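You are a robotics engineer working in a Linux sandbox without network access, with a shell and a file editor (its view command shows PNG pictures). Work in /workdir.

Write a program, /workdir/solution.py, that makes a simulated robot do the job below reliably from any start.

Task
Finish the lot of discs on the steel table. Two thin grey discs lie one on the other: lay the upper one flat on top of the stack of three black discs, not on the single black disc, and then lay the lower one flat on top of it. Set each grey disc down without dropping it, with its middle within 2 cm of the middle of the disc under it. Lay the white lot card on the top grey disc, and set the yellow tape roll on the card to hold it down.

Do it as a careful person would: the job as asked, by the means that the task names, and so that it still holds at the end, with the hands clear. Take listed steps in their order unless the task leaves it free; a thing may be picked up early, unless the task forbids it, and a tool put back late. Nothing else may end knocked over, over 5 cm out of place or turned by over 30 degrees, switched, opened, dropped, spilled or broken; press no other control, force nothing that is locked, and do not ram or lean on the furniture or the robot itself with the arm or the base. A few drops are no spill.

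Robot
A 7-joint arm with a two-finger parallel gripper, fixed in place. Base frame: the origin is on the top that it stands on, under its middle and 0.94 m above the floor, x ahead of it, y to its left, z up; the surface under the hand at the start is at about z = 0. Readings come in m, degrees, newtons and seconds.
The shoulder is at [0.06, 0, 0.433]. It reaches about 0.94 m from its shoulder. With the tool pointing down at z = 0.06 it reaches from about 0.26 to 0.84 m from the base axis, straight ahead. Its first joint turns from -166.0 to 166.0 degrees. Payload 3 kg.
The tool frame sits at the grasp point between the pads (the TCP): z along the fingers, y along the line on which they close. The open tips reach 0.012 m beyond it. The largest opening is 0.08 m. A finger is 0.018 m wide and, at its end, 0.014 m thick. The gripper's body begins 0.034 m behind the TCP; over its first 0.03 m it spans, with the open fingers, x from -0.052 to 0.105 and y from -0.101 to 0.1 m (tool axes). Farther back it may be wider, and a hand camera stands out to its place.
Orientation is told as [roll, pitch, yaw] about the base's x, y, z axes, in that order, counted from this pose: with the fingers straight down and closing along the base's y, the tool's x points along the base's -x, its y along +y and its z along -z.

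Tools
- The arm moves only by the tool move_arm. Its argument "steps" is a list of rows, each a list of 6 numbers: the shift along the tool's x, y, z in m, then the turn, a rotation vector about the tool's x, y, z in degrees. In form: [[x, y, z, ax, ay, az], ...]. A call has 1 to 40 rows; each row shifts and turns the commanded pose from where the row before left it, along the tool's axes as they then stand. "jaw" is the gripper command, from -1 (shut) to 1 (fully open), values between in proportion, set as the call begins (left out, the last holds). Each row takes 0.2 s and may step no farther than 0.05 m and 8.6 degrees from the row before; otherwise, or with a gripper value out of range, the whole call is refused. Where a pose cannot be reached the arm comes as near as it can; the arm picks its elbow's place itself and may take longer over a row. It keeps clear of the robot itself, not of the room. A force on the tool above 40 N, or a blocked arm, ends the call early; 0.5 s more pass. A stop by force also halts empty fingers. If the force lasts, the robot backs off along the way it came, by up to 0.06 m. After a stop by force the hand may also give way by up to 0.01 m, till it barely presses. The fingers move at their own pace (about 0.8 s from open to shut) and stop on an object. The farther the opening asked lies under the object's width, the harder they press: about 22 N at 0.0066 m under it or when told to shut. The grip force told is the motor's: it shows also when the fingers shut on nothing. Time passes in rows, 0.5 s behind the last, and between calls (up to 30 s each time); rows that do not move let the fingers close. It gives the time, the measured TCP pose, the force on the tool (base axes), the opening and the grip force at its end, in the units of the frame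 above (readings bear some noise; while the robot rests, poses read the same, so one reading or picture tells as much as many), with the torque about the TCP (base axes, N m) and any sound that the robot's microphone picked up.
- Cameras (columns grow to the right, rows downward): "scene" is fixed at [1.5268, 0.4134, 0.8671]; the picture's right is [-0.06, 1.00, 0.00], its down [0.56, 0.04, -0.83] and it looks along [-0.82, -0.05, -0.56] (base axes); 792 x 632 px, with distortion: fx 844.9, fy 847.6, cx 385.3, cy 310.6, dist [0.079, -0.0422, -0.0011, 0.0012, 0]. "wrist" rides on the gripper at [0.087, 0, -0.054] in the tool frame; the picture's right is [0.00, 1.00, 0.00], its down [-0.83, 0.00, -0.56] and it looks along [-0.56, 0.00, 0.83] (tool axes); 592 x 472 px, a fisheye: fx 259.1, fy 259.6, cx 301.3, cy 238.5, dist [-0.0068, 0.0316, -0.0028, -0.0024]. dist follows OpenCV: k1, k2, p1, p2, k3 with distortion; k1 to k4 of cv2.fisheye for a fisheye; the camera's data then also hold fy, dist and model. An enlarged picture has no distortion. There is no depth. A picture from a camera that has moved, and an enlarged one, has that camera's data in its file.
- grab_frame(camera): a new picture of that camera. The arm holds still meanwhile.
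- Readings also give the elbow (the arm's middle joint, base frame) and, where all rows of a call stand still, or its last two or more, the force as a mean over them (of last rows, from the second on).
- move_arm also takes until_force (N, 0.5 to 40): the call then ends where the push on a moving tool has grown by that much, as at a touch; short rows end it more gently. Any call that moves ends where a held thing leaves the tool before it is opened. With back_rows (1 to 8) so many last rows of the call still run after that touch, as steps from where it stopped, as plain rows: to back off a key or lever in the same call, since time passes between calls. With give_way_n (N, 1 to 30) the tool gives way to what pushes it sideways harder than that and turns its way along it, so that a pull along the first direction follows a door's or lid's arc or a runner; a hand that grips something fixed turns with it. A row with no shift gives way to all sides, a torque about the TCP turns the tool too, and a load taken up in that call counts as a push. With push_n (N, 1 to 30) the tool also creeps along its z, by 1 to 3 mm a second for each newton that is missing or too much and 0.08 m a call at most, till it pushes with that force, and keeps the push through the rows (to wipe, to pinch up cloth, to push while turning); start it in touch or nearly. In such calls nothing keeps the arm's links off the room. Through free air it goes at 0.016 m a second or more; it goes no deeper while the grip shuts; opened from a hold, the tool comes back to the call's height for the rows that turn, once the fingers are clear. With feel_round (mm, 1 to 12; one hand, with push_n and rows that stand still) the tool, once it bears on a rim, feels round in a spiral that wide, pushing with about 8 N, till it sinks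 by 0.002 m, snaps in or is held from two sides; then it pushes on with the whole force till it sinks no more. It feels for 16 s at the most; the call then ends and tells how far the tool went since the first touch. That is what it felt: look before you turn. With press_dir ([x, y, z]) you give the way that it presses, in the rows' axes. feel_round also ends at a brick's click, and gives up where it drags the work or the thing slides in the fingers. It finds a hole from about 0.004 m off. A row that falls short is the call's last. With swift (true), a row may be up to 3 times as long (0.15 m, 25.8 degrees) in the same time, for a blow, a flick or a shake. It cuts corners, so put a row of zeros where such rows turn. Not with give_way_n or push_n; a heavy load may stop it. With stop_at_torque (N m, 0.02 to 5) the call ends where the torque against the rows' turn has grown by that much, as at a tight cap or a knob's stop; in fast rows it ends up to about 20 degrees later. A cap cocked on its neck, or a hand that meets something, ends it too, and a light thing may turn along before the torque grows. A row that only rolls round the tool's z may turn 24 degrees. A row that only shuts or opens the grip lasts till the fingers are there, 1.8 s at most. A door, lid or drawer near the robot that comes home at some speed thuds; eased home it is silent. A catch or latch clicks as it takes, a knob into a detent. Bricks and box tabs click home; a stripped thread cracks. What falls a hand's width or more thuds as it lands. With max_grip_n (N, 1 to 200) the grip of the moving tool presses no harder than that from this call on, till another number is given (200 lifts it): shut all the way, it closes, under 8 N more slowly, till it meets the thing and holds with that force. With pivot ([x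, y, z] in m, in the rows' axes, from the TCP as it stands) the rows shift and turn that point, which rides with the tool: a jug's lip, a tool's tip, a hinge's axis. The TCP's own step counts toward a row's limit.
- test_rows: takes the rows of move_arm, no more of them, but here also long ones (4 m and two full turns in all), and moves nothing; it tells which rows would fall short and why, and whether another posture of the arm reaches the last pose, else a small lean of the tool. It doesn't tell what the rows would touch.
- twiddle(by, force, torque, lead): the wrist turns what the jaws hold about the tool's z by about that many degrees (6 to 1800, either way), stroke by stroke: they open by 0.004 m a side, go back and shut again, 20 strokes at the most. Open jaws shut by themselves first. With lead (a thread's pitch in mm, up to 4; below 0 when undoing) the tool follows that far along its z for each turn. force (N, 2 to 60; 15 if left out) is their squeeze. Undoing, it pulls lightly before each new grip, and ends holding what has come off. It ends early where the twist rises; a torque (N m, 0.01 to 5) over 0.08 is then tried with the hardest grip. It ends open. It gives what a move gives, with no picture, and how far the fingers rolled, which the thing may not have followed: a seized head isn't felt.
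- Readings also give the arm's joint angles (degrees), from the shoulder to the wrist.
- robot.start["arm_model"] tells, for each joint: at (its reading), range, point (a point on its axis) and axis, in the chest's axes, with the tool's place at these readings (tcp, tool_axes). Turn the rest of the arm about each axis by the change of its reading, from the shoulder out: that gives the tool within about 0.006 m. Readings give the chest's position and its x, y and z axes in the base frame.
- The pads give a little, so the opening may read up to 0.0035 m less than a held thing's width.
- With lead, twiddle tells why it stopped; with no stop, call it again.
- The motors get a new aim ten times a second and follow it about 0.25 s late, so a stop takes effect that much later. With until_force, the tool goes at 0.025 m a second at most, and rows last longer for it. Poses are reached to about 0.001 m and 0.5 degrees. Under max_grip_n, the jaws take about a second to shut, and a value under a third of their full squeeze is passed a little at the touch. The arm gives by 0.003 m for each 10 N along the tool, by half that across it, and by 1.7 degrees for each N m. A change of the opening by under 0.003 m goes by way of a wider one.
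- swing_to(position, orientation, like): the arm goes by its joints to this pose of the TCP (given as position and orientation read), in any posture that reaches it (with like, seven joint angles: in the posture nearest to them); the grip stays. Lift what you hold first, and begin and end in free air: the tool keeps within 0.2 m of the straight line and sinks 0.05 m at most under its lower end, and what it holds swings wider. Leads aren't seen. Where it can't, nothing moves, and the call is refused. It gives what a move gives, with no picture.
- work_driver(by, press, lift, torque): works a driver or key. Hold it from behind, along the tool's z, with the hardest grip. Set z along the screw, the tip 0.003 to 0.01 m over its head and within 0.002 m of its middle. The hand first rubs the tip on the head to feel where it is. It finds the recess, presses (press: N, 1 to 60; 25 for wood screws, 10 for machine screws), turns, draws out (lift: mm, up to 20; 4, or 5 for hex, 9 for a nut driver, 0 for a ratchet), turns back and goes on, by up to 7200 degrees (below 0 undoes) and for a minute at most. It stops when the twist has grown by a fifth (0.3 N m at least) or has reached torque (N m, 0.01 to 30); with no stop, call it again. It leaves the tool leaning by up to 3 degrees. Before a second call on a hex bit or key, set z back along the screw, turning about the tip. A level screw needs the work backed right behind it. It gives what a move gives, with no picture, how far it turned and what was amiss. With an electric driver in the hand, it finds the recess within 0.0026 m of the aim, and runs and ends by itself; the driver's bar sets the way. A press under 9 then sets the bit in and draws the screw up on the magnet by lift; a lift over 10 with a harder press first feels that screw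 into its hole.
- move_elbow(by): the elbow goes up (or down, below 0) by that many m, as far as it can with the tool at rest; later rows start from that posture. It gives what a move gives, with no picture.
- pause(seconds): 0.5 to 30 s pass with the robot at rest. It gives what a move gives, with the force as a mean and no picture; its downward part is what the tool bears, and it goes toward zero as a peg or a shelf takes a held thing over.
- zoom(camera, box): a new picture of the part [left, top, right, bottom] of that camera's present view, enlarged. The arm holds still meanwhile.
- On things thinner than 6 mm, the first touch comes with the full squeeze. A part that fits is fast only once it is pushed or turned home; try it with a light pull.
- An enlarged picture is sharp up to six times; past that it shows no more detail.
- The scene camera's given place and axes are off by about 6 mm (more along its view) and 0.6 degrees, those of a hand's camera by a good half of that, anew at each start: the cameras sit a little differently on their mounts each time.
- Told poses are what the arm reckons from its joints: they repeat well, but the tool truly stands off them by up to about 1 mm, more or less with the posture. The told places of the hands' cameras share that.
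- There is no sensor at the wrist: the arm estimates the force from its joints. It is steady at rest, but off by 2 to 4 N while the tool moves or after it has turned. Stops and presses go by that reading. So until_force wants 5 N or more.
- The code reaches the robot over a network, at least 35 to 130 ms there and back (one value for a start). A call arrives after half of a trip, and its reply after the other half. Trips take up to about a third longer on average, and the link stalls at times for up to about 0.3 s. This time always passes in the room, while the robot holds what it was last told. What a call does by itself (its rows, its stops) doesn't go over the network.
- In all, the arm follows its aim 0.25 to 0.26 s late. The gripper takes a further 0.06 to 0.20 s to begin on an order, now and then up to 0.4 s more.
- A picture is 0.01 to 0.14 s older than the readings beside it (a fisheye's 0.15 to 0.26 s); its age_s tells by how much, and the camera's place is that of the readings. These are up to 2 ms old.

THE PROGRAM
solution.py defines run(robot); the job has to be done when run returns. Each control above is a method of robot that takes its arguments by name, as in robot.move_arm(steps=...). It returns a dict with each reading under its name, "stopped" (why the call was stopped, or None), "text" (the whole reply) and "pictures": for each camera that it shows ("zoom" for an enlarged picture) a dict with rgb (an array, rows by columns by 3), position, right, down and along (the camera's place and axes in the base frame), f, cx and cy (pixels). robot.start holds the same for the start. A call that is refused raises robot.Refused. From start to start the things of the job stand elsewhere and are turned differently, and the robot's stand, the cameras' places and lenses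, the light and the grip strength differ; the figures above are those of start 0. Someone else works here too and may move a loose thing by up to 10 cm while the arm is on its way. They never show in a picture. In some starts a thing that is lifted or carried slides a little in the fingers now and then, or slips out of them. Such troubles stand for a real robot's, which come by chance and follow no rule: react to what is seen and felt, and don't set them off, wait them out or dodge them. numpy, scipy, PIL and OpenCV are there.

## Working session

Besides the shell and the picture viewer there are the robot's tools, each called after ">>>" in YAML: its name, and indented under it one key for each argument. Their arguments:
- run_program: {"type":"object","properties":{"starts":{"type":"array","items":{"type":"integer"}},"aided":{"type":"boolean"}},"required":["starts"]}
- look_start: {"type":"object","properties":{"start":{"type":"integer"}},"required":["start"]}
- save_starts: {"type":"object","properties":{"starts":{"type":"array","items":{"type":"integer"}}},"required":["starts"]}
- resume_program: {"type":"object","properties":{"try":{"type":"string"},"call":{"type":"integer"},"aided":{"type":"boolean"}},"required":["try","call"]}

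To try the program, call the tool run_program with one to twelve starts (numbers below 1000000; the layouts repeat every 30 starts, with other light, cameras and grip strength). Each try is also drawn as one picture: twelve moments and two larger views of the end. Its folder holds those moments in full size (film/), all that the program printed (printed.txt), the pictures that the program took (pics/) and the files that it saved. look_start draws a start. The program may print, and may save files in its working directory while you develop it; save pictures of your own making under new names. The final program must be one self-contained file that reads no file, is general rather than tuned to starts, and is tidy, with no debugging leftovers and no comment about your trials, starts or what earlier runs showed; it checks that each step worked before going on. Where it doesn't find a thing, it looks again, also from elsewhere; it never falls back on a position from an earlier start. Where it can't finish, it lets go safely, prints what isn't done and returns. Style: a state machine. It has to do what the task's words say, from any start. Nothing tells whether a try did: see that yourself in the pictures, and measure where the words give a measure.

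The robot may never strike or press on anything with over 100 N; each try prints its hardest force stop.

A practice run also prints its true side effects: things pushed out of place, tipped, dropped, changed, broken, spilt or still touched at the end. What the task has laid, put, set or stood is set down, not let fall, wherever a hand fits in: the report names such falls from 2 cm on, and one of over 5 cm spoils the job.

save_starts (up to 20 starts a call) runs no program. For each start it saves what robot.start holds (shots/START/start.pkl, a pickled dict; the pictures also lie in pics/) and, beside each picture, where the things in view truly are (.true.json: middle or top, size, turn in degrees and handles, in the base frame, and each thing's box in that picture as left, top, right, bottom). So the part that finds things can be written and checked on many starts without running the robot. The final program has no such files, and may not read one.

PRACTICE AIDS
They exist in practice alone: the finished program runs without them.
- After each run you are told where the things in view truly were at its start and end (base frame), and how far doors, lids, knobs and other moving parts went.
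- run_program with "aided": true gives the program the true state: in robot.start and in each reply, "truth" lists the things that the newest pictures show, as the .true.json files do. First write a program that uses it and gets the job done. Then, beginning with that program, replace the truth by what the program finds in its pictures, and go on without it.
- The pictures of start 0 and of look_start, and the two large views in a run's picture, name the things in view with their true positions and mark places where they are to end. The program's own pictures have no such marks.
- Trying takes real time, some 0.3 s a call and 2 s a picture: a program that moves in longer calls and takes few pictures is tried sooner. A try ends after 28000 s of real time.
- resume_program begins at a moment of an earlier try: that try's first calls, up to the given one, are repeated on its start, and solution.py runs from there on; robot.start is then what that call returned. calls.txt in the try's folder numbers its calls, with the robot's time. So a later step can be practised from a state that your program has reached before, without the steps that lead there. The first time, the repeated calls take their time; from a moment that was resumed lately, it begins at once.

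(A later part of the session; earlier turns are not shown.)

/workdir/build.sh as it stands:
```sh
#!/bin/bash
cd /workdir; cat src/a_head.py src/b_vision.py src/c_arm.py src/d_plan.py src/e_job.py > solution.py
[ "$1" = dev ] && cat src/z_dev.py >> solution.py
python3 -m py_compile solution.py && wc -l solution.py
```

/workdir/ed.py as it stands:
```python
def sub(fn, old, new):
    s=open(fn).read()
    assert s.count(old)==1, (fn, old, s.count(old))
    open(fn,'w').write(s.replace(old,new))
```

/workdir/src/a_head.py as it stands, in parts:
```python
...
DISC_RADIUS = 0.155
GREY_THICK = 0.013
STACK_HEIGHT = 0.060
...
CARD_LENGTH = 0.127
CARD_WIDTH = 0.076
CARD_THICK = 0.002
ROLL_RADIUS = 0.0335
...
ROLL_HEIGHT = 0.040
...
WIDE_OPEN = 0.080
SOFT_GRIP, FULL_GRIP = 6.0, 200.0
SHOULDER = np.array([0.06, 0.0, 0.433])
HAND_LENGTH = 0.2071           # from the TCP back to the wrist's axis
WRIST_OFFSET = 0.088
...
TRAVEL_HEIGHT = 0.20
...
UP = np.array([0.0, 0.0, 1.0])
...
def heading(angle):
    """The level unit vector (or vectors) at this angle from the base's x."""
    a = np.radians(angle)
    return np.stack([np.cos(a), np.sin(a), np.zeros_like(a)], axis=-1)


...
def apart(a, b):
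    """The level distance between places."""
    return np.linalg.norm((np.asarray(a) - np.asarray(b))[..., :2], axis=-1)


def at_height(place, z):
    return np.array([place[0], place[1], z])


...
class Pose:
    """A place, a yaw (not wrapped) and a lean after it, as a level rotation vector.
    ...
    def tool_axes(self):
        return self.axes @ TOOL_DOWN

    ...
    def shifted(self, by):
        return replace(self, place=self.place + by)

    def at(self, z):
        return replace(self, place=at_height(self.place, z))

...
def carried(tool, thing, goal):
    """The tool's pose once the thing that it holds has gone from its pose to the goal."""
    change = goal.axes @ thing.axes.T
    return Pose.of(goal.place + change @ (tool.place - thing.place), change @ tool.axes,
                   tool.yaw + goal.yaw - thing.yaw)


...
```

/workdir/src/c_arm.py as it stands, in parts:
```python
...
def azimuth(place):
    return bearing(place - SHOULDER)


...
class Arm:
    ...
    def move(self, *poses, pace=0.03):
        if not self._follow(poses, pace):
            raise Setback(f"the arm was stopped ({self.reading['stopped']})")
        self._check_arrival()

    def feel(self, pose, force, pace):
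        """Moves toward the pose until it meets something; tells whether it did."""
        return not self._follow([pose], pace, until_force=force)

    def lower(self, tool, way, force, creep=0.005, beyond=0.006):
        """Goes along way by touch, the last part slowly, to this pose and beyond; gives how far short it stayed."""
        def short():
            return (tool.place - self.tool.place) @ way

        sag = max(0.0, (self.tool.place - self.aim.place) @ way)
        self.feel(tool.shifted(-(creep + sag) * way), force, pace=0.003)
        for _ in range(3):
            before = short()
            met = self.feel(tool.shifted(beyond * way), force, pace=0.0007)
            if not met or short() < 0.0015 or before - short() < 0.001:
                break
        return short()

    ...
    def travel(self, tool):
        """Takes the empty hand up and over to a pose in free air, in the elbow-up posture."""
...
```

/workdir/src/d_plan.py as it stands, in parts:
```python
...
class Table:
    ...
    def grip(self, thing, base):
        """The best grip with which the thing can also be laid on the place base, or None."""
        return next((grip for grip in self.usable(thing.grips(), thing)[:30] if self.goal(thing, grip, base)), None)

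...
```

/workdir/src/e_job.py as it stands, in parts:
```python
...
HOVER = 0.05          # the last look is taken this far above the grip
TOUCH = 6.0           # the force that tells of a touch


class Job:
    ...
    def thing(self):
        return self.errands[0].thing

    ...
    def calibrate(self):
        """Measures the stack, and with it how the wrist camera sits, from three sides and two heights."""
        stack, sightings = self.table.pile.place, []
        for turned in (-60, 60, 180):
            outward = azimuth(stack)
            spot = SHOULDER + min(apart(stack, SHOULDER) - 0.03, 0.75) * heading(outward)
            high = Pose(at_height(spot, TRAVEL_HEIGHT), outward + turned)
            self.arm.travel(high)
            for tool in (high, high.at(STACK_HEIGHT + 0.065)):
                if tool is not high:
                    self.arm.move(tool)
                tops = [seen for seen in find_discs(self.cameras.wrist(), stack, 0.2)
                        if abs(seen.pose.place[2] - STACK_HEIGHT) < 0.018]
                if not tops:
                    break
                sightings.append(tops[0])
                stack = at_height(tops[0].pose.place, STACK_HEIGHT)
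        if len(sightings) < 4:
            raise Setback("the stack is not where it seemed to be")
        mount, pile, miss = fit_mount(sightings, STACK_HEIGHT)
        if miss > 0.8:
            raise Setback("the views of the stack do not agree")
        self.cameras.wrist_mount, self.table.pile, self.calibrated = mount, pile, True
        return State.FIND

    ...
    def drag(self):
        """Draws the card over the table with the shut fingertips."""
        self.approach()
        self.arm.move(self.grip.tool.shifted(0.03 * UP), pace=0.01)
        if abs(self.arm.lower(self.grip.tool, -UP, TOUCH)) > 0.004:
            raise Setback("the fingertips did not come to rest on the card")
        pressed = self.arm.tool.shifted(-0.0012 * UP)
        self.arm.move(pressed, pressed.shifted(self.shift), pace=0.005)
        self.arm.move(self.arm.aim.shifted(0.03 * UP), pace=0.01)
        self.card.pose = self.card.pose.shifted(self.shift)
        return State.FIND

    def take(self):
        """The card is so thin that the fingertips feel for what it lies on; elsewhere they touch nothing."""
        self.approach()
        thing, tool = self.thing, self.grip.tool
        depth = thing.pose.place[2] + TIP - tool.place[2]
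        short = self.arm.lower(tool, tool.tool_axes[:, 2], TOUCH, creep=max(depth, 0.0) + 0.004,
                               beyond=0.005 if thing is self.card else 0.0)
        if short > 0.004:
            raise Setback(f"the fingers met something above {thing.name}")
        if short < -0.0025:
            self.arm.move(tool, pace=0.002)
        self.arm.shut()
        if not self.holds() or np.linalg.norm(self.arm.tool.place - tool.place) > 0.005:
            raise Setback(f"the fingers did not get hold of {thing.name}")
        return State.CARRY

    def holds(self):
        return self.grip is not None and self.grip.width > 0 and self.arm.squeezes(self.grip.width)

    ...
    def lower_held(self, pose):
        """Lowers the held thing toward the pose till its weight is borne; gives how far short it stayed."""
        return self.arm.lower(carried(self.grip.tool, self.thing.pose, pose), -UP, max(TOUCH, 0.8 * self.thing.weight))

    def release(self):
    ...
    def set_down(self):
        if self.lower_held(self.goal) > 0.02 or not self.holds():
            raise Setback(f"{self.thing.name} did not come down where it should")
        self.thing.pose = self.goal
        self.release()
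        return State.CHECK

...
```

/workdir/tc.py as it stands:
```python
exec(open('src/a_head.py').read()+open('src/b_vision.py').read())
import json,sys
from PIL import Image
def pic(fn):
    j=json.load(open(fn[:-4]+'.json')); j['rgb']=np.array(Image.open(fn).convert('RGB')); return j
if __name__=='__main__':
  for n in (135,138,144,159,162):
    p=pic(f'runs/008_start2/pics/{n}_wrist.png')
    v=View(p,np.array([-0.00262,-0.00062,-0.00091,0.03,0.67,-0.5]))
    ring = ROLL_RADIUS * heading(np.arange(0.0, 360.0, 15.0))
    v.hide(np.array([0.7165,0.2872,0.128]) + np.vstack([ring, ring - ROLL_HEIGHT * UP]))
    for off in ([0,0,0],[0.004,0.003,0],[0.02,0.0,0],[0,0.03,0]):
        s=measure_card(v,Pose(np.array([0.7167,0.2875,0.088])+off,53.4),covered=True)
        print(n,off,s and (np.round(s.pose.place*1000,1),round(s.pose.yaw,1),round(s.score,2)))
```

```bash
cd /workdir; cat src/d_plan.py src/z_dev.py; cat sh.sh dist.py tl.py
```

```text
# ------------------------------------------------------------------------------------ things

@dataclass(frozen=True)
class Grip:
    """A way to take hold of a thing."""
    tool: Pose
    opening: float      # of the fingers as they go in
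    width: float        # what the opening reads while they hold it
    cost: float = 0.0


class Thing:
    """A thing to be laid on the pile. Its pose is the latest known one, or None."""
    height: float
    radius: float
    weight: float
    headroom: float     # how high it is carried over the pile
    tolerance: float    # how far from its aim it may come to lie

    def __init__(self, name, pose=None):
        self.name, self.pose = name, pose

    def search(self, view, place, half, table):
        """Its pose, if the view shows it within half of the place, on the table or on the pile."""
        pile = table.pile.place
        for on_pile in (False, True):
            seen = self.spot(view, at_height(place, on_pile * pile[2] + self.height), half)
            if seen and (apart(seen.pose.place, pile) < DISC_RADIUS) == on_pile:
                return seen.pose
        return None

    def spot(self, view, middle, half):
        raise NotImplementedError

    def measure(self, view, pose):
        """Its exact pose, if the view shows it very near this one."""
        raise NotImplementedError

    def grips(self):
        """The ways to hold it where it lies, the awkward ones with a cost."""
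        raise NotImplementedError


class Disc(Thing):
    height, radius, weight, headroom, tolerance = GREY_THICK, DISC_RADIUS, 19.0, 0.03, 0.011

    def search(self, view, place, half, table):
        """Of the discs round the middle of the table that are not part of the pile, the nearest and highest."""
        pile = table.pile.place
        poses = [seen.pose for seen in find_discs(view, at_height(place, 0.04), half)
                 if apart(seen.pose.place, table.middle) < 0.42
                 and not (apart(seen.pose.place, pile) < 0.1 and seen.pose.place[2] < pile[2] + 0.007)]
        best = min(poses, key=lambda p: apart(p.place, self.pose.place) - 5 * p.place[2], default=None)
        return best and (self.measure(view, best) or best)

    def measure(self, view, pose):
        """The holes are chamfered and may seem a little low, so a flat disc is given its resting height."""
        seen = measure_disc(view, pose, may_tilt=True)
        if seen is None or seen.pose.tilt > 2.5:
            return seen and seen.pose
        seen = measure_disc(view, replace(seen.pose, lean=np.zeros(3)))
        for top in (base + count * GREY_THICK for base in (0.0, STACK_HEIGHT) for count in (1, 2)):
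            if seen and abs(seen.pose.place[2] - top) < 0.0035:
                return seen.pose.at(top)
        return seen and seen.pose

    def grips(self):
        """One finger in the middle hole and one in an outer hole, the tips just short of the underside."""
        for hole, side in product(np.arange(0.0, 360.0, 60.0), (-90, 90)):
            place = self.pose.carry(WEB_MIDDLE * heading(hole) + (TIP + 0.002 - self.height) * UP)
            yield Grip(Pose(place, self.pose.yaw + hole + side, self.pose.lean), HOLE_PITCH - FINGER_THICK, 0.0463)


class Card(Thing):
    height, radius, weight, headroom, tolerance = CARD_THICK, np.hypot(CARD_LENGTH, CARD_WIDTH) / 2, 0.0, 0.018, 0.03

    def spot(self, view, middle, half):
        return find_card(view, middle, half)

    def measure(self, view, pose):
        seen = measure_card(view, pose)
        return seen and seen.pose

    def grips(self):
        for along, flip in product(np.linspace(-0.04, 0.04, 9), (0, 180)):
            place = self.pose.carry(np.array([along, 0.0, TIP - self.height]))
            yield Grip(Pose(place, self.pose.yaw + flip), WIDE_OPEN, 0.0748, 0.5 * abs(along))

    def presses(self):
        """The ways to rest the shut fingertips on the card; leaning outward they reach farther."""
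        spots = box_corners((-0.052, -0.03, 0, 0.03, 0.052), (-0.026, 0, 0.026), (0,))
        outward = azimuth(self.pose.place)
        for tilt, veer, turned in product((0, 12, 22, 30, 36), (0, -25, 25), (180, 90, 0, -90)):
            if tilt > 20 and turned != 180:
                continue
            tool = Pose(np.zeros(3), outward + veer + turned, tilt * heading(outward + veer - 90))
            tips = SHUT_TIPS @ tool.tool_axes.T
            lowest = tips[tips[:, 2] < tips[:, 2].min() + 0.0005].mean(axis=0)
            for spot in spots:
                cost = 0.0005 * tilt + 0.0002 * abs(veer) + 0.6 * np.linalg.norm(spot)
                yield Grip(replace(tool, place=self.pose.carry(spot) - lowest), 0.0, 0.0, cost)


class Roll(Thing):
    height, radius, weight, headroom, tolerance = ROLL_HEIGHT, ROLL_RADIUS, 0.0, 0.018, 0.012

    def spot(self, view, middle, half):
        return find_roll(view, middle, half)

    def measure(self, view, pose):
        seen = find_roll(view, pose.place, 0.01)
        return seen and seen.pose

    def grips(self):
        """Round the outside or, where that leaves too little room, by the wall with a finger in the bore."""
        wall = ROLL_RADIUS - ROLL_WALL / 2
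        for yaw, tilt in product(np.arange(0.0, 360.0, 15.0), (0, -10, 10, -17, 17, -24, 24)):
            tool, cost = Pose(self.pose.place, yaw, tilt * heading(yaw + 90)), 0.002 * abs(tilt)
            for depth in (0.016, 0.007):
                yield Grip(tool.shifted(-depth * UP), WIDE_OPEN, 0.0665, cost + 2 * (0.016 - depth))
            for side in (-90, 90):
                by_wall = tool.shifted(wall * heading(yaw + side)).backed(-0.005)
                yield Grip(by_wall, 2 * wall - FINGER_THICK, 0.016, cost + 0.06)


# ---------------------------------------------------------------------------------- planning

def box_grid(*spans):
    """Points that fill a box, about a centimetre apart."""
    return box_corners(*(np.linspace(low, high, int((high - low) / 0.012) + 2) for low, high in spans))


HAND = np.vstack([box_grid((-0.033, 0.033), (-0.102, 0.102), (-0.10, -0.034)),
                  box_grid((-0.052, 0.105), (-0.022, 0.022), (-0.08, -0.034))])
FINGER = np.vstack([box_grid((-0.009, 0.009), (0, FINGER_THICK), (-0.005, TIP)),
                    box_grid((-0.011, 0.011), (0, 2 * FINGER_THICK), (-0.034, -0.008))])
SHUT_TIPS = box_corners((-0.009, 0.009), (-FINGER_THICK, FINGER_THICK), (TIP,))
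LEAST_GAP = 0.004


def stand_gap(points):
    """The level distance of points from the plate that the arm stands on."""
    return apart(points, np.clip(points, STAND_LOW, STAND_HIGH))


def cylinder_gap(points, top, radius):
    beside, above = apart(points, top) - radius, points[:, 2] - top[2]
    return np.where((beside > 0) & (above > 0), np.hypot(beside, above), np.maximum(beside, above)).min()


class Table:
    """The pile (the top face of its highest disc), the place the grey discs came from, and the roll.

    Chooses poses that the arm can reach with the hand clear of these, and as far as can be over
    the part of the table that they span, which is known to be free of anything tall.
    """

    def __init__(self, pile, source, roll):
        self.pile, self.source, self.roll = pile, source, roll

    @property
    def middle(self):
        return at_height(self.pile.place + self.source, 0.0) / 2

    def overhang(self, points, thing, margin):
        """How far points lie outside the span of the things, the discs counted with this radius."""
        ring = margin * heading(np.arange(0.0, 360.0, 30.0))
        corners = np.vstack([self.pile.place + ring, self.source + ring, thing.pose.place])
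        sides = ConvexHull(corners[:, :2]).equations
        return max(0.0, (points[:, :2] @ sides[:, :2].T + sides[:, 2]).max())

    def obstacles(self, thing):
        found = [(self.pile.place, DISC_RADIUS + 0.004)]
        if self.roll.pose and thing is not self.roll:
            found.append((self.roll.pose.place, ROLL_RADIUS + 0.002))
        return found

    def gap(self, grip, thing):
        """The least gap round the hand in this grip."""
        finger = FINGER + [0, grip.opening / 2, 0]
        whole = grip.tool.place + np.vstack([HAND, finger, finger * [1, -1, 1]]) @ grip.tool.tool_axes.T
        body = whole[:len(HAND)]
        gaps = [body[:, 2].min(), stand_gap(body).min() - STAND_BERTH]
        for top, radius in self.obstacles(thing):
            works_on_it = apart(grip.tool.place, top) < radius and grip.tool.place[2] > top[2]
            gaps.append(cylinder_gap(body if works_on_it or isinstance(thing, Disc) else whole, top, radius))
        return min(gaps)

    def strain(self, grip, thing):
        """A cost for the lack of reach and room in this grip; infinite if it cannot be used."""
        gap = self.gap(grip, thing) if in_reach(grip.tool) else 0.0
        if gap < LEAST_GAP:
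            return np.inf
        return 2 * max(0.0, 0.025 - gap) + 2 * max(0.0, stretch(grip.tool) - 0.69)

    def usable(self, grips, thing):
        """Those of the grips that can be used, with their full costs, the best first."""
        kept = []
        for grip in grips:
            tool = unwound(grip.tool)
            cost = grip.cost + self.strain(replace(grip, tool=tool), thing)
            if np.isfinite(cost):
                cost += 0.5 * self.overhang(tool.place + HAND @ tool.tool_axes.T, thing, DISC_RADIUS)
                kept.append(replace(grip, tool=tool, cost=cost + 0.00003 * abs(twist(tool) - TWIST_MIDDLE)))
        return sorted(kept, key=lambda grip: grip.cost)

    def goal(self, thing, grip, base):
        """The best pose in which to lay the thing, held in this grip, on the place base, or None."""
        inward = -heading(azimuth(base))
        options = []
        for back, turned in product(np.linspace(0.0, 0.6 * thing.tolerance, 3), np.arange(-90.0, 181.0, 15.0)):
            yaw = thing.pose.yaw + azimuth(base) + turned - grip.tool.yaw
            pose = Pose(base + back * inward + thing.height * UP, yaw)
            cost = self.strain(replace(grip, tool=carried(grip.tool, thing.pose, pose)), thing)
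            options.append((cost + 3 * back + 0.0001 * abs(turned - twist(grip.tool)), pose))
        cost, pose = min(options, key=lambda option: option[0])
        return pose if np.isfinite(cost) else None

    def grip(self, thing, base):
        """The best grip with which the thing can also be laid on the place base, or None."""
        return next((grip for grip in self.usable(thing.grips(), thing)[:30] if self.goal(thing, grip, base)), None)

    def drag(self, card):
        """A press on the card and a shift that bring it to where it can be pinched, or None."""
        shifts = []
        for length, angle in product(np.arange(0.03, 0.2, 0.02), np.arange(0.0, 360.0, 15.0)):
            shift = length * heading(angle)
            moved = Card(card.name, card.pose.shifted(shift))
            if (apart(moved.pose.place, SHOULDER) < 0.76 and self.overhang(moved.pose.place[None], card, 0.08) == 0
                    and self.slides_freely(card, shift)):
                shifts += [(0.3 * length + grip.cost, shift) for grip in self.usable(moved.grips(), moved)[:1]]
        pairs = product(shifts, self.usable(card.presses(), card))
        for (_, shift), press in sorted(pairs, key=lambda pair: pair[0][0] + pair[1].cost)[:1500]:
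            way = path(press.tool, press.tool.shifted(shift), 0.015)
            if all(np.isfinite(self.strain(replace(press, tool=tool), card)) for tool in reversed(way)):
                return press, shift
        return None

    def slides_freely(self, card, shift):
        outline = card.pose.carry(CARD_POINTS)
        swept = np.vstack([outline + part * shift for part in np.linspace(0, 1, 8)])
        return all(apart(swept, top).min() - radius >= min(0.012, apart(outline, top).min() - radius - 0.001)
                   for top, radius in self.obstacles(card))

    def card_place(self):
        """The middle of the pile's top, or as near to it as the roll can be stood."""
        beyond = max(0.0, apart(self.pile.place, SHOULDER) - 0.775)
        return self.pile.place - beyond * heading(azimuth(self.pile.place))

    def spare_place(self, card):
        """A place on the table that the grey discs have left free, well away from the card."""
        places = at_height(self.source + 0.3 * (self.middle - self.source), 0.0) + HOLES
        return max(places, key=lambda place: min(apart(place, card.pose.place), 0.3) + min(stand_gap(place), 0.22)
                   - 0.1 * apart(place, places[0]))

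    def lookout(self, place):
        """A tool pose from which the wrist camera looks at the place from the middle of the table."""
        yaw = bearing(place - self.middle)
        spot = place - 0.08 * heading(yaw)
        outward, radius = azimuth(spot), np.clip(apart(spot, SHOULDER), 0.38, 0.74)
        turned = TWIST_MIDDLE + np.clip(wrap(yaw - outward - TWIST_MIDDLE), -135, 135)
        return Pose(at_height(SHOULDER + radius * heading(outward), TRAVEL_HEIGHT), outward + turned)

    def way_up(self, thing):
        """The poses by which the thing rises to where it clears the pile, sliding out from under the stand."""
        level = replace(thing.pose, lean=np.zeros(3))
        height = max(self.pile.place[2] + thing.height, level.place[2]) + thing.headroom
        under = thing.radius + 0.015 - stand_gap(level.place)
        if under <= 0:
            return [level.at(height)]
        low = level.at(STAND_LOW[2] - 0.008)
        out = low.shifted(under * heading(bearing(level.place - np.clip(level.place, STAND_LOW, STAND_HIGH))))
        return [low, out, out.at(height)]


# dev logging
import time as _time, functools as _ft
_log = open('log.txt', 'w')
def _P(*x): print(*x, file=_log, flush=True)
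def _fmt(p): return 'None' if p is None else f'{np.round(p.place*1000,1).tolist()} y{p.yaw:.1f} t{p.tilt:.1f}'
class _Spy:
    def __init__(s, r): s.r = r; s.start = r.start; s.Refused = r.Refused; s.n = 0; s.truth = r.start.get('truth'); s.seen={}
    def __getattr__(s, name):
        def call(**k):
            s.n += 1
            try: l = getattr(s.r, name)(**k)
            except s.r.Refused as e:
                _P('   REFUSED', name, e); raise
            if name == 'grab_frame':
                s.truth = l.get('truth')
                _P(f'   {s.n} pic {k["camera"]}', [(t['name'][:6], t['centre'], t['yaw'], t['tilt']) for t in s.truth or [] if t['name'] in ('thin grey disc','index card','tape roll') or (t['name']=='black disc' and t['centre'][2]>0.04)])
            elif name != 'pause':
                _P(f'   {s.n} {name} n{len(k.get("steps",[]))}', {a: round(b,2) for a, b in k.items() if a in ('jaw','until_force')}, 't', l['t'], l['position'], l['orientation'], 'F', l['contact_force'], 'op', l['opening'], 'g', l['grasp_force'], 'q3', l['joint angles'][2], 'q4', l['joint angles'][3], (l['stopped'] or '')[:200].replace('the force on the tool changed by as much as was asked','touch'), [x for x in l['text'].split('\n') if 'sound' in x or 'heard' in x] or '')
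            return l
        return call
def _wrap_state(name):
    f = getattr(Job, name)
    def g(self):
        th = self.errands[0].thing if self.errands else None
        _P(name.upper(), th and th.name, _fmt(th and th.pose)); t0 = _time.process_time()
        try: r = f(self)
        except Exception as e:
            _P('  !!', type(e).__name__, e); raise
        _P('  ->', r.name, 'thing', _fmt(th and th.pose), 'grip', _fmt(self.grip and self.grip.tool), f'cpu {_time.process_time()-t0:.1f}')
        return r
    setattr(Job, name, g)
for _s in State:
    if _s is not State.DONE: _wrap_state(_s.name.lower())
_fm = fit_mount
def fit_mount(s, h):
    _P('  sightings', [(_fmt(x.pose), len(x.holes)) for x in s]); r = _fm(s, h); _P('  mount', np.round(r[0][:3]*1000,2), np.round(r[0][3:],2), _fmt(r[1]), 'miss', round(r[2],3)); return r
def run(robot):
    Job(_Spy(robot)).run()
#!/bin/bash
# usage: sh.sh dir pattern before after
grep -n -B${3:-6} -A${4:-4} -E "$2" $1/log.txt | sed 's/the commanded pose now lies on the row.s line, as far along as the tool got//' | cut -c1-330
# jumps of things between pictures while not held
import sys,re,numpy as np
for d in sys.argv[1:]:
    prev=None; state=''; pn=0
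    for l in open(d+'/log.txt'):
        if l[0]!=' ': state=l.strip()[:30]
        if l.startswith('  !!'): print(d,'    ',state,l.strip()[:90])
        if ' pic ' in l and '[(' in l:
            T=eval(l[l.index('['):]); n=int(l.split()[0]); cur={}
            for t in T: cur.setdefault(t[0],[]).append(t)
            if prev and not state.startswith('CHECK'):
                for k in cur:
                    if k in prev and len(cur[k])==len(prev[k]):
                        for a,b in zip(prev[k],cur[k]):
                            e=np.linalg.norm(np.subtract(a[1],b[1]))
                            if e>0.004: print(d,f'calls {pn}-{n}',state,k,a[1:],'->',b[1:],f'{e*1000:.0f} mm')
            prev={**(prev or {}),**cur}; pn=n
# last-look errors for discs, over all logged runs
from tc import *
import glob,re,os,pickle
def collect():
    out=[]
    for d in sorted(glob.glob('runs/01[136]_*')+glob.glob('runs/008_*')):
        L=open(d+'/log.txt').read().split('\n')
        m=[l for l in L if l.startswith('  mount')][-1]
        a=re.findall(r'\[([^\]]*)\]',m); mount=np.r_[np.array(a[0].split(),float)/1000,np.array(a[1].split(),float)]
        pics=sorted(glob.glob(d+'/pics/*_*.png'))[2:]
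        k=-1; state=''; last=None; cal=[]
        for l in L:
            if l and l[0]!=' ': state=l
            if 'move_arm' in l or 'swing_to' in l: last=l
            if ' pic ' in l:
                k+=1
                pos,ori=[eval(x) for x in re.findall(r'\[[^\]]*\]',last)[:2]]
                if state.startswith('CALIB'): cal.append((pics[k],pos,ori))
                if state.startswith('TAKE') and 'disc' in state:
                    T=eval(l[l.index('['):]); T=[t for t in T if t[0]=='thin g']
                    t=min(T,key=lambda t:apart(t[1],pos)-t[1][2]*3*(apart(t[1],pos)<0.05))
                    if apart(t[1],pos)>0.04: continue
                    out.append(dict(run=d[5:],which=state[9:14],fn=pics[k],mount=mount,pos=pos,ori=ori,truth=t,cal=cal))
    return out
def view_of(c):
    tool=Pose(np.array(c['pos']),c['ori'][2]); v=View(pic(c['fn']),c['mount']); v.hide_hand(tool,0.056); return v,tool
def top_of(t): return min((0.013,0.026,0.073,0.086),key=lambda z:abs(z-0.0065-t[1][2]))
def report(C,verbose=True):
    R={}
    for c in C:
        v,tool=view_of(c); t=c['truth']; z=top_of(t)
        s=measure_disc(v,Pose(at_height(t[1],z)+[0.002,-0.001,0],t[2]+1))
        if not s: print(c['run'],'none'); continue
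        u=(tool.place-s.pose.place)*[1,1,0]; u/=np.linalg.norm(u); w=tool.tool_axes[:,0]
        e=(s.pose.place-at_height(t[1],z))*1000; c['seen']=s
        row=[e[0],e[1],e[2],wrap(s.pose.yaw-t[2],60)]
        R.setdefault((c['which'],round(tool.yaw/15)*15),[]).append(row)
        if verbose: print(c['run'],c['which'],'n',len(s.holes),np.round(row,1),'yaw',round(tool.yaw))
    for k,r in sorted(R.items()): print(k,len(r),'mean',np.round(np.mean(r,0),2),'sd',np.round(np.std(r,0),2))
if __name__=='__main__':
    C=collect(); report(C,False)
    for c in C:
        if c['which']=='lower' and c['run'] in('016_start29','013_start10'):
            v,tool=view_of(c); s=c['seen']; K=3; im=cv2.resize(np.uint8(v.rgb),None,fx=K,fy=K,interpolation=cv2.INTER_CUBIC)
            for m in s.pose.carry(HOLES):
                for p in v.pixels(m+HOLE_RADIUS*heading(np.arange(0,360,15.))): cv2.circle(im,tuple(np.int32((p+0.5)*K)),1,(255,0,0),-1)
            Image.fromarray(im[200:1150,400:1600]).save(f"v/low_{c['run']}_{c['fn'][-13:-10]}.png"); print(c['run'],c['fn'],np.round(s.pose.place*1000,1),s.pose.yaw,s.holes)
```

```bash
cd /workdir; ./sh.sh runs/016_start23 "^SET_DOWN" 6 12 | head -120; ls runs | tail -20
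```

```text
38-   35 move_arm n1 {'jaw': -1.0} t 56.1 [0.2876, 0.2744, 0.027] [0.2, 0.2, 75.2] F [-2.6, -1.3, 1.0] op 0.0463 g 33.5 q3 -0.7 q4 152.2  
39-  -> CARRY thing [255.1, 283.6, 26.0] y105.2 t0.0 grip [288.4, 274.9, 27.0] y75.2 t0.0 cpu 0.1
40-CARRY the upper grey disc [255.1, 283.6, 26.0] y105.2 t0.0
41-   36 move_arm n18 {} t 60.3 [0.3199, 0.2927, 0.0993] [-1.0, 0.0, 75.3] F [0.5, -0.6, -18.0] op 0.0462 g 33.5 q3 -1.9 q4 153.5  
42-   37 move_arm n29 {} t 66.7 [0.7393, 0.2665, 0.097] [-1.1, 0.0, 53.8] F [-0.6, 0.2, -17.6] op 0.0462 g 33.1 q3 -1.9 q4 76.7  
43-  -> SET_DOWN thing [255.1, 283.6, 26.0] y105.2 t0.0 grip [288.4, 274.9, 27.0] y75.2 t0.0 cpu 0.0
44:SET_DOWN the upper grey disc [255.1, 283.6, 26.0] y105.2 t0.0
45-   38 move_arm n6 {'until_force': 15.2} t 68.5 [0.7392, 0.2664, 0.0801] [-1.2, 0.0, 53.9] F [-0.1, -0.6, -17.2] op 0.0462 g 33.3 q3 -1.8 q4 75.5  
46-   39 move_arm n26 {'until_force': 15.2} t 73.6 [0.7422, 0.2678, 0.077] [-0.5, -0.3, 54.0] F [2.6, -1.2, -0.8] op 0.0602 g 0.0 q3 -1.2 q4 73.8 stopped in row 23: the force on the tool passed its limit at 40 N (the readings are from after the stop); the commanded pose is now the measured one 
47-   40 move_arm n14 {'until_force': 15.2} t 77.0 [0.7401, 0.2677, 0.0726] [0.0, -0.1, 54.0] F [4.0, -0.1, 10.5] op 0.0468 g 1.2 q3 -1.0 q4 73.5  
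48-  !! Setback the upper grey disc did not come down where it should
49-RECOVER the upper grey disc [255.1, 283.6, 26.0] y105.2 t0.0
50-   41 move_arm n1 {'jaw': 0.4} t 78.8 [0.7401, 0.2676, 0.0726] [0.0, -0.1, 53.9] F [2.3, -0.5, -1.1] op 0.0557 g 0.2 q3 -1.0 q4 73.5  
51-   42 move_arm n5 {} t 80.3 [0.7371, 0.2667, 0.0904] [0.0, -0.1, 53.9] F [1.1, -1.8, -2.1] op 0.0557 g 0.0 q3 -0.9 q4 76.3  
52-   43 move_arm n4 {} t 81.7 [0.7371, 0.2669, 0.1974] [0.3, 0.2, 54.0] F [-0.3, 1.2, -1.5] op 0.0557 g 0.0 q3 -0.6 q4 80.7  
53-  -> FIND thing [712.3, 287.9, 71.6] y84.0 t0.1 grip None cpu 0.0
54-FIND the upper grey disc [712.3, 287.9, 71.6] y84.0 t0.1
55-   44 swing_to n0 {} t 83.8 [0.6323, 0.2845, 0.2004] [0.3, -0.1, 2.4] F [0.9, -0.9, 0.0] op 0.0557 g 0.0 q3 -5.0 q4 107.1  
56-   46 pic wrist [('thin g', [0.711, 0.286, 0.067], -156.0, 0), ('black ', [0.711, 0.287, 0.05], -125.0, 0), ('thin g', [0.29, 0.233, 0.007], -135.0, 0), ('index ', [0.551, 0.624, 0.001], -137.0, 0), ('tape r', [0.481, 0.34, 0.02], -135.0, 0)]
--
69-   56 move_arm n1 {'jaw': -1.0} t 105.8 [0.7392, 0.2669, 0.0738] [0.0, 0.0, 54.3] F [0.6, -0.8, -0.4] op 0.0463 g 34.4 q3 5.1 q4 73.9  
70-  -> CARRY thing [711.8, 287.3, 73.0] y-155.8 t0.0 grip [739.7, 267.2, 74.0] y54.2 t0.0 cpu 0.1
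71-CARRY the upper grey disc [711.8, 287.3, 73.0] y-155.8 t0.0
72-   57 move_arm n5 {} t 107.4 [0.739, 0.2666, 0.0969] [-1.0, 0.2, 54.3] F [-0.7, -0.6, -20.7] op 0.0463 g 34.0 q3 4.7 q4 76.4  
73-   58 move_arm n1 {} t 108.2 [0.7395, 0.2667, 0.0979] [-0.9, -0.1, 53.9] F [-0.3, 0.0, -19.2] op 0.0462 g 33.9 q3 4.8 q4 76.8  
74-  -> SET_DOWN thing [711.8, 287.3, 73.0] y-155.8 t0.0 grip [739.7, 267.2, 74.0] y54.2 t0.0 cpu 0.0
75:SET_DOWN the upper grey disc [711.8, 287.3, 73.0] y-155.8 t0.0
76-   59 move_arm n7 {'until_force': 15.2} t 110.2 [0.7391, 0.2667, 0.0792] [-1.0, -0.1, 53.9] F [0.7, 0.3, -16.3] op 0.0462 g 34.6 q3 4.6 q4 75.3  
77-   60 move_arm n25 {'until_force': 15.2} t 116.3 [0.7402, 0.267, 0.0739] [0.1, -0.2, 54.0] F [-2.5, -2.5, -3.8] op 0.0462 g 33.8 q3 5.3 q4 73.7 stopped in row 25: touch;  
78-   61 move_arm n1 {'jaw': 0.4} t 117.7 [0.7405, 0.2671, 0.0742] [0.1, -0.3, 54.0] F [0.5, -1.4, -1.1] op 0.0562 g 0.1 q3 5.3 q4 73.7  
79-   62 move_arm n5 {} t 119.3 [0.7393, 0.2668, 0.099] [0.1, -0.2, 54.0] F [-0.2, -2.0, -0.4] op 0.0562 g 0.1 q3 5.5 q4 76.2  
80-  -> CHECK thing [711.5, 287.2, 73.0] y-156.2 t0.0 grip None cpu 0.0
81-CHECK the upper grey disc [711.5, 287.2, 73.0] y-156.2 t0.0
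82-   63 move_arm n2 {} t 120.2 [0.7388, 0.267, 0.158] [0.1, -0.2, 54.0] F [-2.8, -2.1, -1.0] op 0.0562 g 0.0 q3 6.1 q4 79.7  
83-   65 pic wrist [('thin g', [0.713, 0.287, 0.067], -156.0, 0), ('black ', [0.711, 0.287, 0.05], -125.0, 0), ('thin g', [0.29, 0.233, 0.007], -135.0, 0), ('index ', [0.551, 0.624, 0.001], -137.0, 0), ('tape r', [0.481, 0.34, 0.02], -135.0, 0)]
84-  -> FIND thing [713.4, 287.5, 73.0] y-156.0 t0.0 grip None cpu 0.1
85-FIND the lower grey disc [250.5, 268.1, 33.2] y-74.9 t0.0
86-   66 move_arm n2 {} t 122.6 [0.7392, 0.2673, 0.2001] [0.1, -0.2, 54.0] F [-1.3, -2.7, -0.5] op 0.0562 g 0.0 q3 6.5 q4 80.6  
87-   67 swing_to n0 {} t 125.9 [0.3295, 0.2716, 0.1999] [0.1, 0.1, -177.5] F [-1.5, -0.2, -2.1] op 0.0562 g 0.1 q3 3.5 q4 159.2  
--
101-   79 move_arm n1 {'jaw': -1.0} t 149.7 [0.3226, 0.225, 0.014] [0.2, 0.0, 75.0] F [-3.9, 1.1, -2.6] op 0.0463 g 34.3 q3 1.1 q4 152.4  
102-  -> CARRY thing [290.2, 233.9, 13.0] y-135.0 t0.0 grip [323.4, 225.0, 14.0] y75.0 t0.0 cpu 0.1
103-CARRY the lower grey disc [290.2, 233.9, 13.0] y-135.0 t0.0
104-   80 move_arm n18 {} t 153.8 [0.3419, 0.2264, 0.1117] [-0.8, 0.0, 75.0] F [2.5, 2.1, -18.9] op 0.0462 g 34.1 q3 -1.9 q4 159.4  
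105-   81 move_arm n28 {} t 160.0 [0.7406, 0.2671, 0.1107] [-1.0, 0.2, 53.9] F [1.5, 2.4, -20.4] op 0.0462 g 33.9 q3 -3.2 q4 76.9  
106-  -> SET_DOWN thing [290.2, 233.9, 13.0] y-135.0 t0.0 grip [323.4, 225.0, 14.0] y75.0 t0.0 cpu 0.0
107:SET_DOWN the lower grey disc [290.2, 233.9, 13.0] y-135.0 t0.0
108-   82 move_arm n7 {'until_force': 15.2} t 162.0 [0.7411, 0.2668, 0.0922] [-1.0, 0.2, 53.9] F [0.2, 0.0, -16.3] op 0.0462 g 34.0 q3 -3.1 q4 75.4  
109-   83 move_arm n25 {'until_force': 15.2} t 166.6 [0.7417, 0.2676, 0.0872] [0.0, 0.1, 54.1] F [-4.8, -2.1, -3.1] op 0.0463 g 34.0 q3 -2.3 q4 74.1 stopped in row 20: touch;  
110-   84 move_arm n1 {'jaw': 0.4} t 168.0 [0.7419, 0.2678, 0.0877] [0.0, 0.0, 54.1] F [-0.2, 0.5, -1.1] op 0.0562 g 0.1 q3 -2.3 q4 74.1  
111-   85 move_arm n5 {} t 169.6 [0.741, 0.2678, 0.1119] [0.0, 0.0, 53.6] F [-0.2, -1.7, -1.8] op 0.0562 g 0.0 q3 -2.4 q4 76.3  
112-  -> CHECK thing [713.4, 287.5, 86.0] y-156.2 t0.0 grip None cpu 0.0
113-CHECK the lower grey disc [713.4, 287.5, 86.0] y-156.2 t0.0
114-   86 move_arm n2 {} t 170.5 [0.7414, 0.2669, 0.1723] [0.0, 0.0, 53.6] F [0.8, 1.3, -1.5] op 0.0562 g 0.0 q3 -2.4 q4 79.3  
115-   88 pic wrist [('thin g', [0.713, 0.287, 0.067], -156.0, 0), ('black ', [0.711, 0.287, 0.05], -125.0, 0), ('thin g', [0.714, 0.288, 0.08], -156.0, 0), ('index ', [0.551, 0.624, 0.001], -137.0, 0), ('tape r', [0.481, 0.34, 0.02], -135.0, 0)]
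116-  -> FIND thing [714.8, 288.6, 86.0] y-155.9 t0.0 grip None cpu 0.1
117-FIND the lot card [544.6, 606.5, 2.0] y42.6 t0.0
118-   89 move_arm n1 {} t 172.7 [0.7415, 0.2671, 0.2005] [-0.1, 0.0, 53.6] F [0.0, 0.4, -0.1] op 0.0562 g 0.2 q3 -2.3 q4 79.8  
119-   90 swing_to n0 {} t 174.7 [0.5309, 0.5275, 0.2005] [0.0, 0.2, 79.2] F [-0.2, 0.0, -1.3] op 0.0562 g 0.0 q3 6.1 q4 87.8  
--
133-   102 move_arm n1 {'jaw': -1.0} t 193.2 [0.5228, 0.5981, 0.0128] [0.0, 0.1, 42.6] F [0.4, -0.6, 0.8] op 0.0748 g 32.3 q3 -3.9 q4 52.1  
134-  -> CARRY thing [552.3, 625.0, 2.0] y42.7 t0.0 grip [522.9, 597.9, 12.0] y42.7 t0.0 cpu 0.1
135-CARRY the lot card [552.3, 625.0, 2.0] y42.7 t0.0
136-   103 move_arm n15 {} t 196.8 [0.523, 0.5976, 0.1157] [0.0, 0.2, 42.6] F [-1.3, -0.6, -1.5] op 0.0748 g 31.9 q3 -3.9 q4 66.3  
137-   104 move_arm n25 {} t 202.4 [0.6752, 0.2834, 0.1159] [0.1, -0.2, 8.8] F [1.3, -1.7, 1.6] op 0.0748 g 32.1 q3 -11.3 q4 94.1  
138-  -> SET_DOWN thing [552.3, 625.0, 2.0] y42.7 t0.0 grip [522.9, 597.9, 12.0] y42.7 t0.0 cpu 0.0
139:SET_DOWN the lot card [552.3, 625.0, 2.0] y42.7 t0.0
140-   105 move_arm n5 {'until_force': 6.0} t 204.0 [0.6758, 0.2823, 0.1024] [0.1, -0.2, 8.8] F [0.9, 0.4, -0.5] op 0.0748 g 32.1 q3 -10.9 q4 93.3  
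141-   106 move_arm n16 {'until_force': 6.0} t 206.6 [0.6757, 0.2826, 0.0986] [0.1, -0.2, 8.8] F [0.0, -0.3, 1.0] op 0.0748 g 32.1 q3 -10.8 q4 93.0 stopped in row 10: touch;  
142-   107 move_arm n1 {'jaw': 1.0} t 207.6 [0.6757, 0.2826, 0.0985] [0.1, -0.2, 8.8] F [0.2, -0.2, 0.9] op 0.08 g 0.1 q3 -10.8 q4 93.0  
143-   108 move_arm n5 {} t 209.2 [0.6756, 0.2824, 0.1234] [0.1, -0.2, 8.8] F [-2.6, 0.8, -1.3] op 0.08 g 0.1 q3 -11.3 q4 94.5  
144-  -> CHECK thing [714.8, 288.6, 88.0] y8.8 t0.0 grip None cpu 0.0
145-CHECK the lot card [714.8, 288.6, 88.0] y8.8 t0.0
146-   109 move_arm n2 {} t 210.1 [0.6756, 0.2828, 0.183] [0.1, -0.2, 8.8] F [-1.1, 0.2, -1.0] op 0.08 g 0.0 q3 -12.5 q4 96.7  
147-   111 pic wrist [('thin g', [0.713, 0.287, 0.067], -156.0, 0), ('black ', [0.711, 0.287, 0.05], -125.0, 0), ('thin g', [0.714, 0.288, 0.08], -156.0, 0), ('index ', [0.714, 0.288, 0.087], -171.0, 0), ('tape r', [0.481, 0.34, 0.02], -135.0, 0)]
148-  -> FIND thing [714.9, 288.6, 88.0] y8.5 t0.0 grip None cpu 0.0
149-FIND the tape roll [481.0, 342.3, 40.0] y0.0 t0.0
150-   112 move_arm n1 {} t 212.1 [0.6755, 0.2831, 0.1994] [0.1, -0.2, 8.8] F [-1.7, -0.4, -1.6] op 0.08 g 0.1 q3 -12.7 q4 96.9  
151-   113 swing_to n0 {} t 214.4 [0.4825, 0.2621, 0.1999] [0.0, 0.1, 91.7] F [-2.5, 1.0, -1.2] op 0.08 g 0.0 q3 1.9 q4 138.0  
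--
166-   126 move_arm n1 {'jaw': -1.0} t 238.7 [0.482, 0.3395, 0.0244] [0.1, -0.2, -0.3] F [-0.9, -0.1, 0.9] op 0.0672 g 32.8 q3 -0.5 q4 120.1  
167-  -> CARRY thing [482.2, 339.4, 40.0] y0.0 t0.0 grip [482.2, 339.4, 24.0] y0.0 t0.0 cpu 0.1
168-CARRY the tape roll [482.2, 339.4, 40.0] y0.0 t0.0
169-   127 move_arm n15 {} t 242.3 [0.4819, 0.3389, 0.1276] [0.1, -0.2, -0.2] F [-1.4, 0.2, -1.3] op 0.0672 g 32.6 q3 -1.0 q4 127.2  
170-   128 move_arm n16 {} t 246.1 [0.7152, 0.2884, 0.1277] [-0.1, -0.2, -21.3] F [-0.6, -1.8, -0.4] op 0.0672 g 33.1 q3 -5.7 q4 83.0  
171-  -> SET_DOWN thing [482.2, 339.4, 40.0] y0.0 t0.0 grip [482.2, 339.4, 24.0] y0.0 t0.0 cpu 0.0
172:SET_DOWN the tape roll [482.2, 339.4, 40.0] y0.0 t0.0
173-   129 move_arm n4 {'until_force': 6.0} t 247.4 [0.7152, 0.2886, 0.1172] [-0.1, -0.3, -21.2] F [-0.4, 0.9, -0.9] op 0.0672 g 33.0 q3 -5.6 q4 82.4  
174-   130 move_arm n17 {'until_force': 6.0} t 250.8 [0.7154, 0.2888, 0.1126] [0.0, -0.3, -21.2] F [-0.9, -0.9, 1.5] op 0.0672 g 33.2 q3 -5.5 q4 82.1 stopped in row 14: touch;  
175-   131 move_arm n1 {'jaw': 1.0} t 251.9 [0.7153, 0.2888, 0.1125] [0.0, -0.3, -21.2] F [-1.0, -0.5, 0.8] op 0.08 g 0.1 q3 -5.5 q4 82.0  
176-   132 move_arm n5 {} t 253.5 [0.7144, 0.2886, 0.1369] [0.0, -0.3, -21.2] F [-1.9, 0.2, -1.1] op 0.08 g 0.0 q3 -5.7 q4 83.7  
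177-  -> CHECK thing [714.9, 288.6, 128.0] y-21.2 t0.0 grip None cpu 0.0
178-CHECK the tape roll [714.9, 288.6, 128.0] y-21.2 t0.0
179-   133 move_arm n2 {} t 254.7 [0.7152, 0.2883, 0.1975] [0.0, -0.3, -21.2] F [-0.3, 2.3, 0.8] op 0.08 g 0.1 q3 -6.2 q4 85.5  
180-   135 pic wrist [('thin g', [0.713, 0.287, 0.067], -156.0, 0), ('black ', [0.711, 0.287, 0.05], -125.0, 0), ('thin g', [0.714, 0.288, 0.08], -156.0, 0), ('index ', [0.714, 0.288, 0.087], -171.0, 0), ('tape r', [0.714, 0.289, 0.108], -156.0, 0)]
181-  -> INSPECT thing [715.3, 289.0, 128.0] y0.0 t0.0 grip None cpu 0.0
182-INSPECT None None
183-   137 pic wrist [('thin g', [0.713, 0.287, 0.067], -156.0, 0), ('black ', [0.711, 0.287, 0.05], -125.0, 0), ('thin g', [0.714, 0.288, 0.08], -156.0, 0), ('index ', [0.714, 0.288, 0.087], -171.0, 0), ('tape r', [0.714, 0.289, 0.108], -156.0, 0)]
184-  -> LEAVE thing None grip None cpu 0.0
013_start4
013_start5
013_start6
013_start8
014_start16
014_start28
014_start3
015_start3
016_start19
016_start20
016_start21
016_start22
016_start23
016_start24
016_start25
016_start26
016_start27
016_start29
016_start30
016_start31
```

```bash
cd /workdir; for d in runs/016_*; do echo $d; grep -E "mount" $d/log.txt; done; python3 tl.py
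```

```text
runs/016_start19
  mount [-1.72 -0.69  2.88] [-0.01  0.35 -0.16] [805.2, -301.7, 60.0] y69.6 t0.0 miss 0.308
runs/016_start20
  mount [-4.91  1.68  6.48] [-0.39  0.63 -0.65] [746.7, 322.3, 60.1] y175.1 t0.0 miss 0.353
runs/016_start21
  mount [ 0.2   0.77 -7.16] [-0.04  0.85 -1.4 ] [746.5, 323.5, 60.0] y175.9 t0.0 miss 0.367
runs/016_start22
  mount [-0.4   3.07  2.8 ] [0.21 0.21 0.14] [746.8, 322.0, 60.0] y-65.6 t0.0 miss 0.361
runs/016_start23
  mount [-2.64 -1.63 -1.65] [-0.18  0.15 -0.28] [711.5, 287.2, 60.0] y114.6 t0.0 miss 0.3
runs/016_start24
  mount [-2.89  1.62 -2.37] [-0.06  0.04  0.18] [711.5, 286.9, 60.0] y54.3 t0.0 miss 0.374
runs/016_start25
  mount [-1.7   0.85 -3.97] [-0.09  0.52 -0.59] [746.7, 323.6, 60.0] y115.6 t0.0 miss 0.287
runs/016_start26
  mount [-1.66  1.78  2.38] [-0.28  0.08  0.58] [782.3, 357.2, 60.0] y54.2 t0.0 miss 0.334
runs/016_start27
  mount [ 0.88  0.48 -3.02] [-0.96  0.33  0.87] [746.3, 321.7, 60.0] y173.8 t0.0 miss 0.373
runs/016_start29
  mount [-2.7  -0.05  4.47] [ 0.23  0.97 -0.88] [747.0, 323.6, 60.0] y116.1 t0.0 miss 0.317
runs/016_start30
  mount [-1.17 -3.98  1.54] [-0.29  0.15  0.39] [747.8, 322.5, 60.0] y114.1 t0.0 miss 0.344
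runs/016_start31
  mount [ 1.07  0.56 -1.54] [ 0.25 -0.04  0.16] [806.2, -300.8, 60.0] y-50.6 t0.0 miss 0.349
('lower', 30) 2 mean [ 0.57 -0.13  0.19 -0.12] sd [0.21 0.13 0.39 0.01]
('lower', 75) 16 mean [ 0.52  0.29 -0.14  0.11] sd [0.57 0.65 0.52 0.55]
('lower', 90) 1 mean [ 0.76 -1.75 -0.11  0.15] sd [0. 0. 0. 0.]
('lower', 135) 15 mean [ 1.11  0.37 -0.84  0.51] sd [0.73 0.42 0.49 0.71]
('upper', 30) 3 mean [ 1.08 -0.5  -0.05  0.15] sd [0.34 0.62 0.16 0.19]
('upper', 60) 1 mean [0.78 1.29 0.23 0.25] sd [0. 0. 0. 0.]
('upper', 75) 35 mean [ 0.74  0.6  -0.03  0.32] sd [0.51 0.46 0.32 0.56]
('upper', 90) 1 mean [ 0.7  -0.85 -0.2  -0.57] sd [0. 0. 0. 0.]
013_start10 runs/013_start10/pics/067_wrist.png [361.  305.2  12.7] -134.8653759938693 [0 1 2 3 5 6]
013_start10 runs/013_start10/pics/086_wrist.png [360.8 304.8  13. ] -134.89908009000922 [0 1 2 3 5 6]
016_start29 runs/016_start29/pics/065_wrist.png [327.5 268.9  12.7] -133.18369614248525 [0 1 2 3 4 5]
016_start29 runs/016_start29/pics/084_wrist.png [327.4 269.1  12.7] -133.154124953967 [0 1 2 3 4 5]
```

```bash
cd /workdir; cat > /tmp/p1.py <<'EOF'
from ed import sub
J='src/e_job.py'; P='src/d_plan.py'; C='src/c_arm.py'
sub(J,'''        for turned in (-60, 60, 180):
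            outward = azimuth(stack)
            spot = SHOULDER + min(apart(stack, SHOULDER) - 0.03, 0.75) * heading(outward)
            high = Pose(at_height(spot, TRAVEL_HEIGHT), outward + turned)
            self.arm.travel(high)
            for tool in (high, high.at(STACK_HEIGHT + 0.065)):
                if tool is not high:
                    self.arm.move(tool)
''','''        for turned, aside in ((-60, -0.07), (60, 0.07), (180, 0.07)):
            outward = azimuth(stack)
            spot = SHOULDER + min(apart(stack, SHOULDER) - 0.03, 0.75) * heading(outward)
            low = Pose(at_height(spot, STACK_HEIGHT + 0.065), outward + turned)
            high = low.at(TRAVEL_HEIGHT).shifted(aside * heading(outward + 90))
            for go, tool in ((self.arm.travel, high), (self.arm.move, low)):
                go(tool)
''')
sub(J,'''        return self.arm.lower(carried(self.grip.tool, self.thing.pose, pose), -UP, max(TOUCH, 0.8 * self.thing.weight))
''','''        return self.arm.lower(carried(self.grip.tool, self.thing.pose, pose), -UP, creep=0.005, beyond=0.003)
''')
sub(J,'''        if self.lower_held(self.goal) > 0.02 or not self.holds():
''','''        if self.lower_held(self.goal) > 0.02:
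''')
sub(J,'''self.arm.lower(self.grip.tool, -UP, TOUCH))''','''self.arm.lower(self.grip.tool, -UP, creep=0.005, beyond=0.006))''')
sub(J,'''tool.tool_axes[:, 2], TOUCH, creep''','''tool.tool_axes[:, 2], creep''')
sub(J,'''TOUCH = 6.0           # the force that tells of a touch
''','')
sub('src/a_head.py','''SOFT_GRIP, FULL_GRIP = 6.0, 200.0
''','''SOFT_GRIP, FULL_GRIP = 6.0, 200.0
TOUCH = 6.0                    # the force that tells of a touch
''')
sub(C,'''    def feel(self, pose, force, pace):''','''    def feel(self, pose, pace):''')
sub(C,'until_force=force)','until_force=TOUCH)')
sub(C,'''    def lower(self, tool, way, force, creep=0.005, beyond=0.006):''','''    def lower(self, tool, way, creep, beyond):''')
sub(C,'''* way), force, pace=0.003)''','''* way), pace=0.003)''')
sub(C,'''* way), force, pace=0.0007)''','''* way), pace=0.0007)''')
sub(P,'''    weight: float
''','')
sub(P,'''height, radius, weight, headroom, tolerance = GREY_THICK, DISC_RADIUS, 19.0, 0.03, 0.011''','''height, radius, headroom, tolerance = GREY_THICK, DISC_RADIUS, 0.03, 0.011''')
sub(P,'''height, radius, weight, headroom, tolerance = CARD_THICK, np.hypot(CARD_LENGTH, CARD_WIDTH) / 2, 0.0, 0.018, 0.03''','''height, radius, headroom, tolerance = CARD_THICK, np.hypot(CARD_LENGTH, CARD_WIDTH) / 2, 0.018, 0.03''')
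sub(P,'''height, radius, weight, headroom, tolerance = ROLL_HEIGHT, ROLL_RADIUS, 0.0, 0.018, 0.012''','''height, radius, headroom, tolerance = ROLL_HEIGHT, ROLL_RADIUS, 0.018, 0.012''')
EOF
PYTHONPATH=. python3 /tmp/p1.py && ./build.sh dev; grep -n "weight" solution.py | head
```

```text
1361 solution.py
291:    weight = np.ones(len(wanted))
293:        answer = np.linalg.lstsq(matrix * weight[:, None], wanted * weight, rcond=None)[0]
295:        weight = 1 / (1 + (miss / soft) ** 2)
1242:        """Lowers the held thing toward the pose till its weight is borne; gives how far short it stayed."""
```

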